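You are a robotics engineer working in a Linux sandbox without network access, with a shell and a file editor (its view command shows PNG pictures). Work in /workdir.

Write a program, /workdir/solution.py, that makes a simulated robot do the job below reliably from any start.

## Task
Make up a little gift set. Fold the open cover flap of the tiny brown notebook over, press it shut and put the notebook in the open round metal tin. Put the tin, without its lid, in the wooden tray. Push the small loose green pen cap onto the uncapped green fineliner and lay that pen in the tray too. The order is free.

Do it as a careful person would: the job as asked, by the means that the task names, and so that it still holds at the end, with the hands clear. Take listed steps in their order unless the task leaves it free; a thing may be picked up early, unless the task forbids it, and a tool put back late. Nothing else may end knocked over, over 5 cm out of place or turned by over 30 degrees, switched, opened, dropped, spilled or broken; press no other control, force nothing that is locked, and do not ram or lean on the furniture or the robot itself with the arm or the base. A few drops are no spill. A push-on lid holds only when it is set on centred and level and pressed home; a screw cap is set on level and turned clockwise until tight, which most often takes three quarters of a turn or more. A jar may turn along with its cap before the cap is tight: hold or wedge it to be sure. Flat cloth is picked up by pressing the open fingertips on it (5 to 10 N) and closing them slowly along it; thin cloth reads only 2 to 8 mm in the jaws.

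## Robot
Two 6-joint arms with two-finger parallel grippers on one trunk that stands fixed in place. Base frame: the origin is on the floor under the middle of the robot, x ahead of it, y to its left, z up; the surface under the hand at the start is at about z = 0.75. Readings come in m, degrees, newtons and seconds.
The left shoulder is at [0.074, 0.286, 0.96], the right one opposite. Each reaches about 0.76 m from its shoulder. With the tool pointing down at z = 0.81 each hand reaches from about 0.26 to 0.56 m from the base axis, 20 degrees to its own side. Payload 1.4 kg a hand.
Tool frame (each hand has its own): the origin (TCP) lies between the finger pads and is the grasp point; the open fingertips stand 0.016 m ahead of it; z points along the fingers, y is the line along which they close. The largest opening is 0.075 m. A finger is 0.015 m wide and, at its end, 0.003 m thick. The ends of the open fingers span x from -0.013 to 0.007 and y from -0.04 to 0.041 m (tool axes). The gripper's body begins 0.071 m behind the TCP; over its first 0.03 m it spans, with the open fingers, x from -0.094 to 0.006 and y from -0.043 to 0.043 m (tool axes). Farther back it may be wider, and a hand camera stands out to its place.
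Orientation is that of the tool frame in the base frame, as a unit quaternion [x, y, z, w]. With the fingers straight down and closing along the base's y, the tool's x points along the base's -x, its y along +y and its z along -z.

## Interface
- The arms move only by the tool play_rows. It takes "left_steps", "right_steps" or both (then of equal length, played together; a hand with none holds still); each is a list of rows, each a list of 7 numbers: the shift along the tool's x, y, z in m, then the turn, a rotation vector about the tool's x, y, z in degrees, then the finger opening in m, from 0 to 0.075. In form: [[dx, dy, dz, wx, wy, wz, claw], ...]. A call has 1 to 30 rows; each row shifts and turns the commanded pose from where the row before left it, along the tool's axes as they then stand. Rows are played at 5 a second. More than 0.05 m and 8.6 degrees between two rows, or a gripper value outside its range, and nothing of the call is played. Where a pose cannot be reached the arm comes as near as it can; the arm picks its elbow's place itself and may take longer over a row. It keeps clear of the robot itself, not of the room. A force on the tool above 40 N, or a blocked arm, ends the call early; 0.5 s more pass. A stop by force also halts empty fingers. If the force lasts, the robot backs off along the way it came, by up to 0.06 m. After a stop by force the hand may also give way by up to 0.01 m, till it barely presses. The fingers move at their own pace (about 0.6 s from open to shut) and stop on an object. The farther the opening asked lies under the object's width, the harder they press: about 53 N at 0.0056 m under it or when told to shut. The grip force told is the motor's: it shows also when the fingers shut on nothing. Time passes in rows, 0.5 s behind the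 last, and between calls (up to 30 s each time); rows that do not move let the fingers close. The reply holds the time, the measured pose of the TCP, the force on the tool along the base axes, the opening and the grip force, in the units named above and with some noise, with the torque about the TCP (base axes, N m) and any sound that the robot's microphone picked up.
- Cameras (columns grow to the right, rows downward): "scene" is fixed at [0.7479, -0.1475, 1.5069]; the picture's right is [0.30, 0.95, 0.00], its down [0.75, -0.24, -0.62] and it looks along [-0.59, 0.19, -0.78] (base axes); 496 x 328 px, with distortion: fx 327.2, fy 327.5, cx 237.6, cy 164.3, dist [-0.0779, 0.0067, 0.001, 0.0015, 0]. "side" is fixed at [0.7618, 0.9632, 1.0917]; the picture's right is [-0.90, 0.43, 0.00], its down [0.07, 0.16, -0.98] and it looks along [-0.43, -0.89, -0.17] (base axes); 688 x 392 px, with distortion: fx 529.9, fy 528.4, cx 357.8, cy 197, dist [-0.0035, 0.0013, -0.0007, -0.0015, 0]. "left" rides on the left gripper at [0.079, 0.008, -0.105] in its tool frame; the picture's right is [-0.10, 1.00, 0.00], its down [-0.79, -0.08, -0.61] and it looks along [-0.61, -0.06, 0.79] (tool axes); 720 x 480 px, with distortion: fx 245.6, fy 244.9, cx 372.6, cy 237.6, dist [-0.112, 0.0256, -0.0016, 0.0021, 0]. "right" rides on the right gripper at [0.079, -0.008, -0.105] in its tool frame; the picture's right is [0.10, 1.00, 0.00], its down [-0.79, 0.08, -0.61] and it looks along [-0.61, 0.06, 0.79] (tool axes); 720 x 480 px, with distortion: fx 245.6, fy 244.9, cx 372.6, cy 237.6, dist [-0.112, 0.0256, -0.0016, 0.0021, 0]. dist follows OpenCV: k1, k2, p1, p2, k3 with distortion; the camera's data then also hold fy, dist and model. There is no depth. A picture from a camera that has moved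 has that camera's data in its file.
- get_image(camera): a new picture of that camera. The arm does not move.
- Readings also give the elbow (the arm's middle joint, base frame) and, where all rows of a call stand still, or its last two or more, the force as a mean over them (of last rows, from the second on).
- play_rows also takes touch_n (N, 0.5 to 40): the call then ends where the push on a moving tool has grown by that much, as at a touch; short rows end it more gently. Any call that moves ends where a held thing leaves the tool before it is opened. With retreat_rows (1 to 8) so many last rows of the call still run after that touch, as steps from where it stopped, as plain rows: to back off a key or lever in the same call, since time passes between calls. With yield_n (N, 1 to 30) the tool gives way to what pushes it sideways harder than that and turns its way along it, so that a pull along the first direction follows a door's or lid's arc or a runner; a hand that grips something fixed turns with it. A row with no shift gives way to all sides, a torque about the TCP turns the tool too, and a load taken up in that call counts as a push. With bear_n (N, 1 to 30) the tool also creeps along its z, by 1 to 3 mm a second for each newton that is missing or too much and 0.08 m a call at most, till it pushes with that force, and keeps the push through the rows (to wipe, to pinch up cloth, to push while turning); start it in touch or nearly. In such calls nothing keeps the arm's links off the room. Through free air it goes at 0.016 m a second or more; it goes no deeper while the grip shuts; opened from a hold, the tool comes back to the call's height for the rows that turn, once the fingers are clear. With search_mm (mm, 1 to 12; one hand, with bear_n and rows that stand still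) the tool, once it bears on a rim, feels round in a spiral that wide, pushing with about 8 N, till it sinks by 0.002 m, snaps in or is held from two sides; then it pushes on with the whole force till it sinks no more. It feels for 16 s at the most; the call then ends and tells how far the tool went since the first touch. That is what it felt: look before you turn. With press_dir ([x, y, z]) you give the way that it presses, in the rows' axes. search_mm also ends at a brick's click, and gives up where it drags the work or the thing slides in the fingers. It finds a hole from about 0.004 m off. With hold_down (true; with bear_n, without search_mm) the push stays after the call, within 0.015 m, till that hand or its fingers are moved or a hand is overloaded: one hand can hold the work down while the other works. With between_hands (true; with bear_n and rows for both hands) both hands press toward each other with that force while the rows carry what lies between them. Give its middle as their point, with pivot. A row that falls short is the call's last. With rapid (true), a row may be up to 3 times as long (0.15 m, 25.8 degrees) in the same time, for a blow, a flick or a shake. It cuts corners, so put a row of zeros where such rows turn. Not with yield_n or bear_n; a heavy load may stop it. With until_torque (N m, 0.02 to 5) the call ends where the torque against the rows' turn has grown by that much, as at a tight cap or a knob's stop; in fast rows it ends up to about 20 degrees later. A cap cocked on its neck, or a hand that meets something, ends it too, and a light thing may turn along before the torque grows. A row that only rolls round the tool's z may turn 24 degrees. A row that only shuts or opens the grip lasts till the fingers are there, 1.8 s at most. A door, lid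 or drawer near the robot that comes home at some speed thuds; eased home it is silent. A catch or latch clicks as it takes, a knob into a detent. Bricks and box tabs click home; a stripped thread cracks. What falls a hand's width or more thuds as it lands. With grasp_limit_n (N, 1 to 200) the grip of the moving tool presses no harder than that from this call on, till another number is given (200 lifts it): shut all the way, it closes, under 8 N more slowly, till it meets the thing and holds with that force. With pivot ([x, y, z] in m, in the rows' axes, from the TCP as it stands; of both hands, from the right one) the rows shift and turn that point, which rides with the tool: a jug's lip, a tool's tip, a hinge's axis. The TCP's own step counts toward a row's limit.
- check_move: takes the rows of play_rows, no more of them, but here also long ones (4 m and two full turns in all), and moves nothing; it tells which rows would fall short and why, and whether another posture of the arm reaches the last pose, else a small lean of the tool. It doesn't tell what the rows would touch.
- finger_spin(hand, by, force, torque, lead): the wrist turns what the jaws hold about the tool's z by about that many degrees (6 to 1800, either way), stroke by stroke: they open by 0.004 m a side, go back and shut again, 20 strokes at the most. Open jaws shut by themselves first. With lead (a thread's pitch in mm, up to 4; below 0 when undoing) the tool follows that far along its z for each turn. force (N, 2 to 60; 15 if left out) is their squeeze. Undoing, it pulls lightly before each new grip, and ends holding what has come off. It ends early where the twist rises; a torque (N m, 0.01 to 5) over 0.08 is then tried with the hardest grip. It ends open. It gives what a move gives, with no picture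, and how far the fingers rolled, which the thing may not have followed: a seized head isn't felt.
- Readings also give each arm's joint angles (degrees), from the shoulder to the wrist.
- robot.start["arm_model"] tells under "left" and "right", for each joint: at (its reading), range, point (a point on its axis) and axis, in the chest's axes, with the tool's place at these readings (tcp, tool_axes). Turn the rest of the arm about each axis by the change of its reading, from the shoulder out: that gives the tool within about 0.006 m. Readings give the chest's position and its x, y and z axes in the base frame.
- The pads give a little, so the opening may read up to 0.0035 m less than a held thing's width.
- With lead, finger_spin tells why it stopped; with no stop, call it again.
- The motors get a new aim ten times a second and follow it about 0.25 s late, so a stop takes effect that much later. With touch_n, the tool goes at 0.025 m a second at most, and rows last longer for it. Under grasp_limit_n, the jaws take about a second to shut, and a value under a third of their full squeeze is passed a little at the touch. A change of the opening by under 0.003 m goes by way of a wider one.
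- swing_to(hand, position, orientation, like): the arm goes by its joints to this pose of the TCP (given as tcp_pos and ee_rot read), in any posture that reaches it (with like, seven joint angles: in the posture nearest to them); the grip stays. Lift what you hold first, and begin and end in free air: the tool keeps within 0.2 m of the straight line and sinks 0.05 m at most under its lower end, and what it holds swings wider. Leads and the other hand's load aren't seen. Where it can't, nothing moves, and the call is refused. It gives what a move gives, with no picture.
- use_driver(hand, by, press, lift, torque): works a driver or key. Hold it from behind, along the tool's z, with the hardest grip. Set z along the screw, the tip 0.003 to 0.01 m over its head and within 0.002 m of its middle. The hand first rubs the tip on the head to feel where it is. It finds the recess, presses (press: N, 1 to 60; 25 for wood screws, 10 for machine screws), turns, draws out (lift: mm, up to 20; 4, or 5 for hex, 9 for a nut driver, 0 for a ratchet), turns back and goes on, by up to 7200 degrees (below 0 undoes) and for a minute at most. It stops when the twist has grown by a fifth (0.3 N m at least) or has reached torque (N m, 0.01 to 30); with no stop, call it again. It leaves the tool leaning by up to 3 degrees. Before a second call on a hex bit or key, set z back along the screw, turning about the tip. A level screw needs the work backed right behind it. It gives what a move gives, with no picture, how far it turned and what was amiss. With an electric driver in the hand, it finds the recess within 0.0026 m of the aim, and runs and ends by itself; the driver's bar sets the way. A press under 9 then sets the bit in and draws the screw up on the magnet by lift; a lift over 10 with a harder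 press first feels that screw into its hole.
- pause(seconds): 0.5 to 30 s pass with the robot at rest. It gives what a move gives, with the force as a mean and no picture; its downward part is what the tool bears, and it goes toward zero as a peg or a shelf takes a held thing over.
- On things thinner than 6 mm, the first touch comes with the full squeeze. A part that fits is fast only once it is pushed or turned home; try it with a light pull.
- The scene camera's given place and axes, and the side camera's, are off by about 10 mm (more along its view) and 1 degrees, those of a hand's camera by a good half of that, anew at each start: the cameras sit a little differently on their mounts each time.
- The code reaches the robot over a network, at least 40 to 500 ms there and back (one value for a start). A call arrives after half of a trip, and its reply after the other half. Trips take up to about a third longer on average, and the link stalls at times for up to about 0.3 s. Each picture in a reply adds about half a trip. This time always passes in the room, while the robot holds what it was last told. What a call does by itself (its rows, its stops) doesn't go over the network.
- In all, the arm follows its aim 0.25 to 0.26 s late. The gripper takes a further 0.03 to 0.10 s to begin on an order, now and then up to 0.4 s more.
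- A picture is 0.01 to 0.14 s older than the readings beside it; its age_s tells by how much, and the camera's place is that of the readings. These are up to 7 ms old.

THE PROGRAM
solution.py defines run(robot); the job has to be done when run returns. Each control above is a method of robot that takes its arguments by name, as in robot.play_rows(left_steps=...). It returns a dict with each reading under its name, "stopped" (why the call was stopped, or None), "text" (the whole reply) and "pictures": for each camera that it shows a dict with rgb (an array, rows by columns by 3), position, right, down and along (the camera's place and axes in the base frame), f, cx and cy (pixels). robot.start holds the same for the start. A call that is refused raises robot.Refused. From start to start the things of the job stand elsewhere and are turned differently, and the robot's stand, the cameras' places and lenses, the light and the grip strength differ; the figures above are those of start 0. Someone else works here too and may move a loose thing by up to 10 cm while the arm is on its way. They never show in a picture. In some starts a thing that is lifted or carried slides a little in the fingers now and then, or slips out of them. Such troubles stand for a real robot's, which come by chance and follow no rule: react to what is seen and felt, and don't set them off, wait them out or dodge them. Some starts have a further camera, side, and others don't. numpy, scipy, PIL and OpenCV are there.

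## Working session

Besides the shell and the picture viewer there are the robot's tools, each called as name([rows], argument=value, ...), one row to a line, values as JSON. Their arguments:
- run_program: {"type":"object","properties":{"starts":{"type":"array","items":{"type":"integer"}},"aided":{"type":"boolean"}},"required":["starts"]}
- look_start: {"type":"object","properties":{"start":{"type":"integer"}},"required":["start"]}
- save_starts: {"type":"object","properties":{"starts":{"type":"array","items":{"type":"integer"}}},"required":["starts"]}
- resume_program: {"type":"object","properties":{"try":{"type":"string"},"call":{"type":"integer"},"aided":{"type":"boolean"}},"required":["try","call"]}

Start 0 reads:
t: 0.0
left_tcp_pos: [0.2706, 0.0428, 0.9691]
left_ee_rot: [0.002, 1.0, -0.002, 0.004]
left_force: [0.0, -0.6, -0.3]
left_ft_torque: [-0.03, 0.0, 0.0]
left_gripper_width: 0.0749
left_gripper_force: 0.1
left_joint angles: [45.4, 19.4, 0.0, 84.2, 75.9, 90.2, 45.3]
left_elbow: [0.136, 0.2228, 1.209]
right_tcp_pos: [0.3173, -0.2342, 0.9683]
right_ee_rot: [0.0, 1.0, 0.003, 0.0]
right_force: [0.1, -0.4, -0.8]
right_ft_torque: [0.0, 0.02, 0.0]
right_gripper_width: 0.0749
right_gripper_force: 0.1
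right_joint angles: [12.2, 7.9, 0.0, 98.8, 73.3, 89.6, 12.2]
right_elbow: [0.1149, -0.2882, 1.2219]
chest position: [0.0001, -0.0001, 0.9601]
chest axes: [[1.0, -0.0002, 0.0], [0.0002, 1.0, 0.0], [0.0, 0.0, 1.0]]
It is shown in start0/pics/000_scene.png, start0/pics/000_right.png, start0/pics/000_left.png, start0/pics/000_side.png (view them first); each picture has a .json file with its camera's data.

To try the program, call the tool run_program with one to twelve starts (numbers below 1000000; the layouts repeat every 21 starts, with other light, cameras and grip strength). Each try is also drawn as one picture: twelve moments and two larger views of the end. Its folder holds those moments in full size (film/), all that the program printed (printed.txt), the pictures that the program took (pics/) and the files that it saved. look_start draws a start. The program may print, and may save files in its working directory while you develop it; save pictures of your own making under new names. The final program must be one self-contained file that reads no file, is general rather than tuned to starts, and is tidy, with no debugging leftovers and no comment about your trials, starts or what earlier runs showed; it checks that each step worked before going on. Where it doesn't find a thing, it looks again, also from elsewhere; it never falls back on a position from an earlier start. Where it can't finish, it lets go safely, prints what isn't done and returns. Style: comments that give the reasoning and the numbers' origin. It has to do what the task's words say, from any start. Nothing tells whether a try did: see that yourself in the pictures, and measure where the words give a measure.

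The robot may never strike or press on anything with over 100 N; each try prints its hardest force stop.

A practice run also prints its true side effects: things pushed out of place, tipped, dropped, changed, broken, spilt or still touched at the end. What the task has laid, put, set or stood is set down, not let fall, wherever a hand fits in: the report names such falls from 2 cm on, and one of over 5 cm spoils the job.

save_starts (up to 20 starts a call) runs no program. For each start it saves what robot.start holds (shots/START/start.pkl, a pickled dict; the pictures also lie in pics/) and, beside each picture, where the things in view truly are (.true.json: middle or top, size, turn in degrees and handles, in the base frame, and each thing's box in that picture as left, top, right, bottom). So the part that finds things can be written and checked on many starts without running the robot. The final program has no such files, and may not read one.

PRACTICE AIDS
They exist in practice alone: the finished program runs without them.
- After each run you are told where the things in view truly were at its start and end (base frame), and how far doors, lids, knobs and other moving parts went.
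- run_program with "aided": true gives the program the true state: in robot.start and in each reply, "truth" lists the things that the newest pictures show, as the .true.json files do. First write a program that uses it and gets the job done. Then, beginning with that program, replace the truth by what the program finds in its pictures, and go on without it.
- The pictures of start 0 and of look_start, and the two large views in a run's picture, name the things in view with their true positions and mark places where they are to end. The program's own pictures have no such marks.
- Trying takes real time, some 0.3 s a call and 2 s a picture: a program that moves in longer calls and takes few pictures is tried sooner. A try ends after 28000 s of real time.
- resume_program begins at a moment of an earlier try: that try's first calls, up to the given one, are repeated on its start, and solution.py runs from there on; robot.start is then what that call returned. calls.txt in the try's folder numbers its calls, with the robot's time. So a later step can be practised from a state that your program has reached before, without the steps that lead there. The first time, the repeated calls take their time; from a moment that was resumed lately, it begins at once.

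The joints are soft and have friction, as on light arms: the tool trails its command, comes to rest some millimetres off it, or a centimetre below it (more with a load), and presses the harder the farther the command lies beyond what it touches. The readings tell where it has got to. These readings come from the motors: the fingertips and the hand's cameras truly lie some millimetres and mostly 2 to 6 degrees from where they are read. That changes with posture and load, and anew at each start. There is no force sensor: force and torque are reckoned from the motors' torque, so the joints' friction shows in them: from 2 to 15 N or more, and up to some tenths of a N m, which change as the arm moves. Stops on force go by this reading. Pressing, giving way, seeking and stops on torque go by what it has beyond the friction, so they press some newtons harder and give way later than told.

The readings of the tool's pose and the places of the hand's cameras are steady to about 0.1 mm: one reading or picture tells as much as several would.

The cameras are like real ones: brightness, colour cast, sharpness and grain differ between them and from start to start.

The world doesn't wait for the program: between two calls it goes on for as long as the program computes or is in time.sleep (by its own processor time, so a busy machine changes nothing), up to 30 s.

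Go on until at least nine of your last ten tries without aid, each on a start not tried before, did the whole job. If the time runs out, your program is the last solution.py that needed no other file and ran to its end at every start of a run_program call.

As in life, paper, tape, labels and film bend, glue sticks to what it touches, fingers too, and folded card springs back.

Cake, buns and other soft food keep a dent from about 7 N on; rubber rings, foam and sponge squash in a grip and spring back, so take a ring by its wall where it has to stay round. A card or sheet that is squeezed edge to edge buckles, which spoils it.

```bash
cd /workdir; ls -laR . | head -60; cat start0/pics/*.json; nproc; free -g; python3 -V
```

```text
.:
total 16
drwxr-xr-x  4 agent agent 4096 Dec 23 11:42 .
drwxr-xr-x 22 root  root  4096 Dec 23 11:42 ..
drwxr-xr-x  2 agent agent 4096 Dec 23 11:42 pics
drwxr-xr-x  3 agent agent 4096 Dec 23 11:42 start0

./pics:
total 8
drwxr-xr-x 2 agent agent 4096 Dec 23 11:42 .
drwxr-xr-x 4 agent agent 4096 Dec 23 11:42 ..

./start0:
total 12
drwxr-xr-x 3 agent agent 4096 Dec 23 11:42 .
drwxr-xr-x 4 agent agent 4096 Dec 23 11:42 ..
drwxr-xr-x 2 agent agent 4096 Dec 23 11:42 pics

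./start0/pics:
total 1528
drwxr-xr-x 2 agent agent   4096 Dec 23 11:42 .
drwxr-xr-x 3 agent agent   4096 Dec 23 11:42 ..
-rw-r--r-- 1 agent agent    277 Jan  1  1970 000_left.json
-rw-r--r-- 1 agent agent 472424 Jan  1  1970 000_left.png
-rw-r--r-- 1 agent agent    277 Jan  1  1970 000_right.json
-rw-r--r-- 1 agent agent 417815 Jan  1  1970 000_right.png
-rw-r--r-- 1 agent agent    274 Jan  1  1970 000_scene.json
-rw-r--r-- 1 agent agent 253515 Jan  1  1970 000_scene.png
-rw-r--r-- 1 agent agent    275 Jan  1  1970 000_side.json
-rw-r--r-- 1 agent agent 388747 Jan  1  1970 000_side.png
{"position": [0.1907, 0.0518, 1.0744], "right": [0.1005, 0.9949, -0.003], "down": [0.7822, -0.0771, 0.6181], "along": [0.6148, -0.0645, -0.7861], "f": 245.6, "cx": 372.6, "cy": 237.6, "fy": 244.9, "dist": [-0.112, 0.0256, -0.0016, 0.0021, 0], "model": "radial", "age_s": 0.044}{"position": [0.2397, -0.2425, 1.0721], "right": [-0.0972, 0.9953, 0.0071], "down": [0.7882, 0.0726, 0.6112], "along": [0.6078, 0.0651, -0.7914], "f": 245.6, "cx": 372.6, "cy": 237.6, "fy": 244.9, "dist": [-0.112, 0.0256, -0.0016, 0.0021, 0], "model": "radial", "age_s": 0.037}{"position": [0.7479, -0.1475, 1.5069], "right": [0.3029, 0.953, 0.0], "down": [0.7458, -0.2371, -0.6226], "along": [-0.5933, 0.1886, -0.7826], "f": 327.2, "cx": 237.6, "cy": 164.3, "fy": 327.5, "dist": [-0.0779, 0.0067, 0.001, 0.0015, 0], "model": "radial", "age_s": 0.029}{"position": [0.7618, 0.9632, 1.0917], "right": [-0.902, 0.4316, 0.0], "down": [0.0746, 0.1559, -0.985], "along": [-0.4252, -0.8885, -0.1728], "f": 529.9, "cx": 357.8, "cy": 197.0, "fy": 528.4, "dist": [-0.0035, 0.0013, -0.0007, -0.0015, 0], "model": "radial", "age_s": 0.05}2
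               total        used        free      shared  buff/cache   available
Mem:               3           0           3           0           0           3
Swap:              0           0           0
Python 3.13.15
```

View /workdir/start0/pics/000_scene.png

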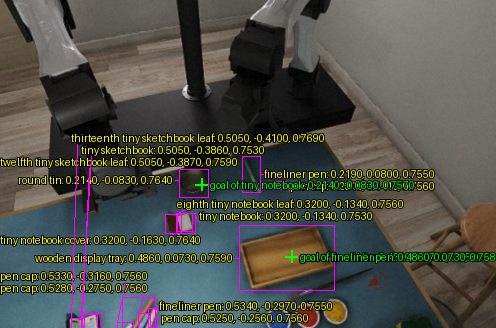

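View /workdir/start0/pics/000_right.png

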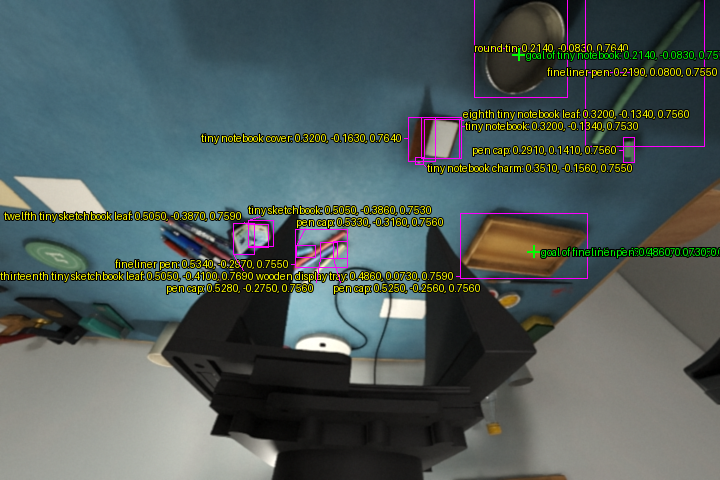

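View /workdir/start0/pics/000_left.png

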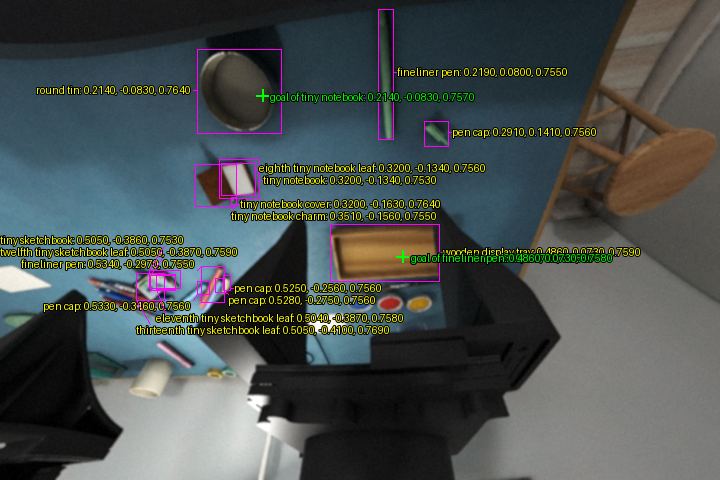

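View /workdir/start0/pics/000_side.png

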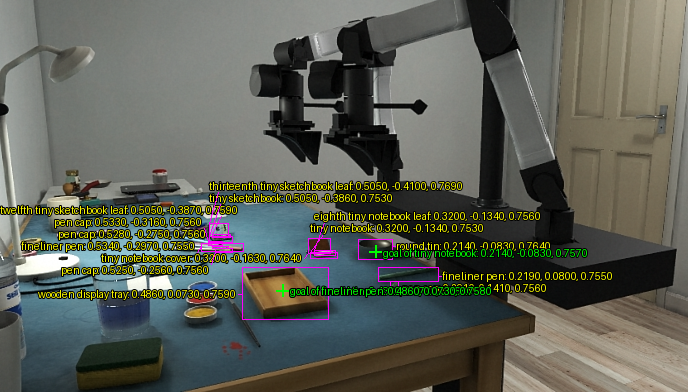

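save_starts(starts=[0,1,2,3,4,5,6,7,8,9,10,11,12,13,14,15,16,17,18,19])

```text
shots/0: start.pkl, pics/000_scene.true.json, pics/000_right.true.json, pics/000_left.true.json, pics/000_side.true.json
shots/1: start.pkl, pics/000_scene.true.json, pics/000_right.true.json, pics/000_left.true.json, pics/000_side.true.json
shots/2: start.pkl, pics/000_scene.true.json, pics/000_right.true.json, pics/000_left.true.json, pics/000_side.true.json
shots/3: start.pkl, pics/000_scene.true.json, pics/000_right.true.json, pics/000_left.true.json, pics/000_side.true.json
shots/4: start.pkl, pics/000_scene.true.json, pics/000_right.true.json, pics/000_left.true.json, pics/000_side.true.json
shots/5: start.pkl, pics/000_scene.true.json, pics/000_right.true.json, pics/000_left.true.json, pics/000_side.true.json
shots/6: start.pkl, pics/000_scene.true.json, pics/000_right.true.json, pics/000_left.true.json, pics/000_side.true.json
shots/7: start.pkl, pics/000_scene.true.json, pics/000_right.true.json, pics/000_left.true.json, pics/000_side.true.json
shots/8: start.pkl, pics/000_scene.true.json, pics/000_right.true.json, pics/000_left.true.json, pics/000_side.true.json
shots/9: start.pkl, pics/000_scene.true.json, pics/000_right.true.json, pics/000_left.true.json, pics/000_side.true.json
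shots/10: start.pkl, pics/000_scene.true.json, pics/000_right.true.json, pics/000_left.true.json, pics/000_side.true.json
shots/11: start.pkl, pics/000_scene.true.json, pics/000_right.true.json, pics/000_left.true.json, pics/000_side.true.json
shots/12: start.pkl, pics/000_scene.true.json, pics/000_right.true.json, pics/000_left.true.json, pics/000_side.true.json
shots/13: start.pkl, pics/000_scene.true.json, pics/000_right.true.json, pics/000_left.true.json, pics/000_side.true.json
shots/14: start.pkl, pics/000_scene.true.json, pics/000_right.true.json, pics/000_left.true.json, pics/000_side.true.json
shots/15: start.pkl, pics/000_scene.true.json, pics/000_right.true.json, pics/000_left.true.json, pics/000_side.true.json
shots/16: start.pkl, pics/000_scene.true.json, pics/000_right.true.json, pics/000_left.true.json, pics/000_side.true.json
shots/17: start.pkl, pics/000_scene.true.json, pics/000_right.true.json, pics/000_left.true.json, pics/000_side.true.json
shots/18: start.pkl, pics/000_scene.true.json, pics/000_right.true.json, pics/000_left.true.json, pics/000_side.true.json
shots/19: start.pkl, pics/000_scene.true.json, pics/000_right.true.json, pics/000_left.true.json, pics/000_side.true.json
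```

```bash
cd /workdir; ls -R shots/0 shots/1; cat shots/0/pics/000_scene.true.json; echo; cat shots/0/pics/000_left.true.json; echo; python3 -c "
import pickle
d=pickle.load(open('shots/0/start.pkl','rb'))
for k,v in d.items():
    if k!='pictures': print(k,':',v)
for k,v in d['pictures'].items(): print(k,{a:(b if a!='rgb' else b.shape) for a,b in v.items()})
"; pip list 2>/dev/null
```

```text
shots/0:
pics
start.pkl

shots/0/pics:
000_left.json
000_left.png
000_left.true.json
000_right.json
000_right.png
000_right.true.json
000_scene.json
000_scene.png
000_scene.true.json
000_side.json
000_side.png
000_side.true.json

shots/1:
pics
start.pkl

shots/1/pics:
000_left.json
000_left.png
000_left.true.json
000_right.json
000_right.png
000_right.true.json
000_scene.json
000_scene.png
000_scene.true.json
000_side.json
000_side.png
000_side.true.json
{"time_s": 0.0, "things": [{"name": "tiny notebook cover", "centre": [0.32, -0.163, 0.764], "handles": [[0.32, -0.174, 0.777]], "moves": "turns", "axis": [1.0, 0.0, 0.0], "pivot": [0.32, -0.15, 0.754], "now": 131.4, "shut_open": [0.0, 180.0], "box": [165, 214, 181, 233]}, {"name": "tiny notebook", "centre": [0.32, -0.134, 0.753], "size": [0.038, 0.053, 0.005], "yaw": -90.0, "tilt": 0, "foot_top_z": [0.75, 0.755], "box": [176, 213, 195, 233]}, {"name": "round tin", "centre": [0.214, -0.083, 0.764], "size": [0.078, 0.078, 0.027], "yaw": -163.0, "tilt": 0, "foot_top_z": [0.75, 0.777], "box": [179, 169, 208, 197]}, {"name": "wooden display tray", "centre": [0.486, 0.073, 0.759], "size": [0.2, 0.11, 0.018], "yaw": 86.0, "tilt": 0, "foot_top_z": [0.75, 0.768], "box": [239, 225, 334, 290]}, {"name": "fineliner pen", "centre": [0.219, 0.08, 0.755], "size": [0.009, 0.009, 0.141], "yaw": -90.0, "tilt": 90, "foot_top_z": [0.75, 0.759], "box":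 [242, 156, 260, 192]}, {"name": "tiny notebook charm", "centre": [0.351, -0.156, 0.755], "moves": "turns", "axis": [-0.69, -0.72, 0.0], "pivot": [0.346, -0.152, 0.755], "now": 0.0, "shut_open": [-70.0, 70.0]}, {"name": "pen cap", "centre": [0.291, 0.141, 0.756], "size": [0.011, 0.011, 0.037], "yaw": -45.0, "tilt": 90, "foot_top_z": [0.748, 0.764], "box": [273, 181, 286, 189]}, {"name": "eighth tiny notebook leaf", "centre": [0.32, -0.134, 0.756], "handles": [[0.32, -0.121, 0.756]], "moves": "turns", "axis": [1.0, 0.0, 0.0], "pivot": [0.32, -0.15, 0.754], "now": 0.0, "shut_open": [0.0, 180.0], "box": [177, 213, 192, 231]}, {"name": "pen cap", "centre": [0.525, -0.256, 0.756], "size": [0.011, 0.011, 0.037], "yaw": -123.0, "tilt": 90, "foot_top_z": [0.75, 0.761], "box": [148, 308, 157, 327]}, {"name": "pen cap", "centre": [0.528, -0.275, 0.756], "size": [0.01, 0.012, 0.037], "yaw": -134.0, "tilt": 90, "foot_top_z": [0.75, 0.762], "box": [138, 313, 150, 331]}, {"name": "fineliner pen", "centre": [0.534, -0.297, 0.755], "size": [0.009, 0.009, 0.145], "yaw": 45.0, "tilt": 90, "foot_top_z": [0.75, 0.76], "box": [122, 297, 155, 342]}, {"name": "pen cap", "centre": [0.533, -0.316, 0.756], "size": [0.01, 0.012, 0.037], "yaw": -150.0, "tilt": 90, "foot_top_z": [0.75, 0.762], "box": [117, 322, 133, 339]}, {"name": "twelfth tiny sketchbook leaf", "centre": [0.505, -0.387, 0.759], "handles": [[0.504, -0.374, 0.761]], "moves": "turns", "axis": [1.0, 0.02, 0.0], "pivot": [0.505, -0.402, 0.755], "now": 6.8, "shut_open": [0.0, 180.0], "box": [82, 314, 97, 341]}, {"name": "eleventh tiny sketchbook leaf", "centre": [0.504, -0.387, 0.758], "handles": [[0.504, -0.374, 0.759]], "moves": "turns", "axis": [1.0, 0.02, 0.0], "pivot": [0.505, -0.402, 0.755], "now": 4.7, "shut_open": [0.0, 180.0]},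 {"name": "tiny sketchbook", "centre": [0.505, -0.386, 0.753], "size": [0.038, 0.053, 0.006], "yaw": -89.0, "tilt": 0, "foot_top_z": [0.75, 0.756], "box": [81, 313, 101, 341]}, {"name": "thirteenth tiny sketchbook leaf", "centre": [0.505, -0.41, 0.769], "handles": [[0.505, -0.415, 0.781]], "moves": "turns", "axis": [1.0, 0.02, 0.0], "pivot": [0.505, -0.402, 0.755], "now": 111.0, "shut_open": [0.0, 180.0], "box": [71, 318, 84, 340]}]}
{"time_s": 0.0, "things": [{"name": "tiny notebook cover", "centre": [0.32, -0.163, 0.764], "handles": [[0.32, -0.174, 0.777]], "moves": "turns", "axis": [1.0, 0.0, 0.0], "pivot": [0.32, -0.15, 0.754], "now": 131.4, "shut_open": [0.0, 180.0], "box": [195, 164, 236, 206]}, {"name": "tiny notebook", "centre": [0.32, -0.134, 0.753], "size": [0.038, 0.053, 0.005], "yaw": -90.0, "tilt": 0, "foot_top_z": [0.75, 0.755], "box": [219, 159, 259, 198]}, {"name": "round tin", "centre": [0.214, -0.083, 0.764], "size": [0.078, 0.078, 0.027], "yaw": -163.0, "tilt": 0, "foot_top_z": [0.75, 0.777], "box": [197, 49, 281, 133]}, {"name": "wooden display tray", "centre": [0.486, 0.073, 0.759], "size": [0.2, 0.11, 0.018], "yaw": 86.0, "tilt": 0, "foot_top_z": [0.75, 0.768], "box": [330, 224, 439, 281]}, {"name": "fineliner pen", "centre": [0.219, 0.08, 0.755], "size": [0.009, 0.009, 0.141], "yaw": -90.0, "tilt": 90, "foot_top_z": [0.75, 0.759], "box": [378, 9, 393, 139]}, {"name": "tiny notebook charm", "centre": [0.351, -0.156, 0.755], "moves": "turns", "axis": [-0.69, -0.72, 0.0], "pivot": [0.346, -0.152, 0.755], "now": 0.0, "shut_open": [-70.0, 70.0], "box": [231, 197, 236, 204]}, {"name": "pen cap", "centre": [0.291, 0.141, 0.756], "size": [0.011, 0.011, 0.037], "yaw": -45.0, "tilt": 90, "foot_top_z": [0.748, 0.764], "box": [424, 121, 448, 146]}, {"name": "eighth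 tiny notebook leaf", "centre": [0.32, -0.134, 0.756], "handles": [[0.32, -0.121, 0.756]], "moves": "turns", "axis": [1.0, 0.0, 0.0], "pivot": [0.32, -0.15, 0.754], "now": 0.0, "shut_open": [0.0, 180.0], "box": [221, 163, 255, 195]}, {"name": "pen cap", "centre": [0.525, -0.256, 0.756], "size": [0.011, 0.011, 0.037], "yaw": -123.0, "tilt": 90, "foot_top_z": [0.75, 0.761], "box": [223, 275, 230, 290]}, {"name": "pen cap", "centre": [0.528, -0.275, 0.756], "size": [0.01, 0.012, 0.037], "yaw": -134.0, "tilt": 90, "foot_top_z": [0.75, 0.762], "box": [215, 278, 224, 292]}, {"name": "fineliner pen", "centre": [0.534, -0.297, 0.755], "size": [0.009, 0.009, 0.145], "yaw": 45.0, "tilt": 90, "foot_top_z": [0.75, 0.76], "box": [201, 266, 224, 302]}, {"name": "pen cap", "centre": [0.533, -0.316, 0.756], "size": [0.01, 0.012, 0.037], "yaw": -150.0, "tilt": 90, "foot_top_z": [0.75, 0.762], "box": [197, 281, 209, 294]}, {"name": "twelfth tiny sketchbook leaf", "centre": [0.505, -0.387, 0.759], "handles": [[0.504, -0.374, 0.761]], "moves": "turns", "axis": [1.0, 0.02, 0.0], "pivot": [0.505, -0.402, 0.755], "now": 6.8, "shut_open": [0.0, 180.0], "box": [150, 275, 175, 290]}, {"name": "eleventh tiny sketchbook leaf", "centre": [0.504, -0.387, 0.758], "handles": [[0.504, -0.374, 0.759]], "moves": "turns", "axis": [1.0, 0.02, 0.0], "pivot": [0.505, -0.402, 0.755], "now": 4.7, "shut_open": [0.0, 180.0], "box": [156, 274, 175, 289]}, {"name": "tiny sketchbook", "centre": [0.505, -0.386, 0.753], "size": [0.038, 0.053, 0.006], "yaw": -89.0, "tilt": 0, "foot_top_z": [0.75, 0.756], "box": [149, 270, 180, 288]}, {"name": "thirteenth tiny sketchbook leaf", "centre": [0.505, -0.41, 0.769], "handles": [[0.505, -0.415, 0.781]], "moves": "turns", "axis": [1.0, 0.02, 0.0], "pivot": [0.505, -0.402, 0.755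], "now": 111.0, "shut_open": [0.0, 180.0], "box": [136, 273, 164, 300]}]}
stopped : None
text : t: 0.0
left_tcp_pos: [0.2706, 0.0428, 0.9691]
left_ee_rot: [0.002, 1.0, -0.002, 0.004]
left_force: [0.0, -0.6, -0.3]
left_ft_torque: [-0.03, 0.0, 0.0]
left_gripper_width: 0.0749
left_gripper_force: 0.1
left_joint angles: [45.4, 19.4, 0.0, 84.2, 75.9, 90.2, 45.3]
left_elbow: [0.136, 0.2228, 1.209]
right_tcp_pos: [0.3173, -0.2342, 0.9683]
right_ee_rot: [0.0, 1.0, 0.003, 0.0]
right_force: [0.1, -0.4, -0.8]
right_ft_torque: [0.0, 0.02, 0.0]
right_gripper_width: 0.0749
right_gripper_force: 0.1
right_joint angles: [12.2, 7.9, 0.0, 98.8, 73.3, 89.6, 12.2]
right_elbow: [0.1149, -0.2882, 1.2219]
chest position: [0.0001, -0.0001, 0.9601]
chest axes: [[1.0, -0.0002, 0.0], [0.0002, 1.0, 0.0], [0.0, 0.0, 1.0]]
t : 0.0
left_tcp_pos : [0.2706, 0.0428, 0.9691]
left_ee_rot : [0.002, 1.0, -0.002, 0.004]
left_force : [0.0, -0.6, -0.3]
left_ft_torque : [-0.03, 0.0, 0.0]
left_gripper_width : 0.0749
left_gripper_force : 0.1
left_joint angles : [45.4, 19.4, 0.0, 84.2, 75.9, 90.2, 45.3]
left_elbow : [0.136, 0.2228, 1.209]
right_tcp_pos : [0.3173, -0.2342, 0.9683]
right_ee_rot : [0.0, 1.0, 0.003, 0.0]
right_force : [0.1, -0.4, -0.8]
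right_ft_torque : [0.0, 0.02, 0.0]
right_gripper_width : 0.0749
right_gripper_force : 0.1
right_joint angles : [12.2, 7.9, 0.0, 98.8, 73.3, 89.6, 12.2]
right_elbow : [0.1149, -0.2882, 1.2219]
chest position : [0.0001, -0.0001, 0.9601]
chest axes : [[1.0, -0.0002, 0.0], [0.0002, 1.0, 0.0], [0.0, 0.0, 1.0]]
arm_model : {'left': {'at': [45.44, 19.37, 0.0, 84.19, 75.93, 90.23, 45.26], 'range': [[-148.0, 173.0], [-88.0, 118.0], [0.0, 0.0], [2.0, 175.0], [-88.0, 88.0], [2.0, 178.0], [-118.0, 118.0]], 'point': [[0.06, 0.3, -0.0409], [0.074, 0.2857, 0.0], [0.074, 0.2857, 0.0], [0.1355, 0.2233, 0.2491], [0.3125, 0.0436, 0.2499], [0.3406, 0.015, 0.1763], [0.3133, 0.043, 0.1406]], 'axis': [[0.0, 0.0, -1.0], [0.7125, 0.7017, 0.0], [0.0, 0.0, 0.0], [0.7125, 0.7017, 0.0], [0.7125, 0.7017, 0.0], [0.7016, -0.7125, 0.0089], [-0.0091, 0.0034, 1.0]], 'slides': [False, False, False, False, False, False, False], 'tcp': [0.2705, 0.0427, 0.0092], 'tool_axes': [[-1.0, 0.0032, -0.0092], [0.0032, 1.0, -0.0034], [0.0091, -0.0034, -1.0]]}, 'right': {'at': [12.15, 7.87, 0.0, 98.8, 73.25, 89.6, 12.17], 'range': [[-148.0, 173.0], [-88.0, 118.0], [0.0, 0.0], [2.0, 175.0], [-88.0, 88.0], [2.0, 178.0], [-118.0, 118.0]], 'point': [[0.06, -0.3, -0.0409], [0.0795, -0.2958, 0.0], [0.0795, -0.2958, 0.0], [0.1149, -0.2882, 0.2615], [0.3611, -0.2351, 0.2487], [0.3999, -0.2268, 0.1748], [0.3612, -0.2349, 0.1394]], 'axis': [[0.0, 0.0, 1.0], [-0.2105, 0.9776, 0.0], [0.0, 0.0, 0.0], [-0.2105, 0.9776, 0.0], [-0.2105, 0.9776, 0.0], [-0.9776, -0.2105, -0.0013], [-0.0002, 0.0071, -1.0]], 'slides': [False, False, False, False, False, False, False], 'tcp': [0.3172, -0.2339, 0.0084], 'tool_axes': [[-1.0, 0.0003, 0.0002], [0.0003, 1.0, 0.0071], [-0.0002, 0.0071, -1.0]]}}
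scene {'position': array([ 0.7479, -0.1475,  1.5069]), 'right': array([0.3029, 0.953 , 0.    ]), 'down': array([ 0.7458, -0.2371, -0.6226]), 'along': array([-0.5933,  0.1886, -0.7826]), 'f': 327.2, 'cx': 237.6, 'cy': 164.3, 'fy': 327.5, 'dist': array([-0.0779,  0.0067,  0.001 ,  0.0015,  0.    ]), 'model': 'radial', 'age_s': 0.029, 'rgb': (328, 496, 3)}
right {'position': array([ 0.2397, -0.2425,  1.0721]), 'right': array([-0.0972,  0.9953,  0.0071]), 'down': array([0.7882, 0.0726, 0.6112]), 'along': array([ 0.6078,  0.0651, -0.7914]), 'f': 245.6, 'cx': 372.6, 'cy': 237.6, 'fy': 244.9, 'dist': array([-0.112 ,  0.0256, -0.0016,  0.0021,  0.    ]), 'model': 'radial', 'age_s': 0.037, 'rgb': (480, 720, 3)}
left {'position': array([0.1907, 0.0518, 1.0744]), 'right': array([ 0.1005,  0.9949, -0.003 ]), 'down': array([ 0.7822, -0.0771,  0.6181]), 'along': array([ 0.6148, -0.0645, -0.7861]), 'f': 245.6, 'cx': 372.6, 'cy': 237.6, 'fy': 244.9, 'dist': array([-0.112 ,  0.0256, -0.0016,  0.0021,  0.    ]), 'model': 'radial', 'age_s': 0.044, 'rgb': (480, 720, 3)}
side {'position': array([0.7618, 0.9632, 1.0917]), 'right': array([-0.902 ,  0.4316,  0.    ]), 'down': array([ 0.0746,  0.1559, -0.985 ]), 'along': array([-0.4252, -0.8885, -0.1728]), 'f': 529.9, 'cx': 357.8, 'cy': 197.0, 'fy': 528.4, 'dist': array([-0.0035,  0.0013, -0.0007, -0.0015,  0.    ]), 'model': 'radial', 'age_s': 0.05, 'rgb': (392, 688, 3)}
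```

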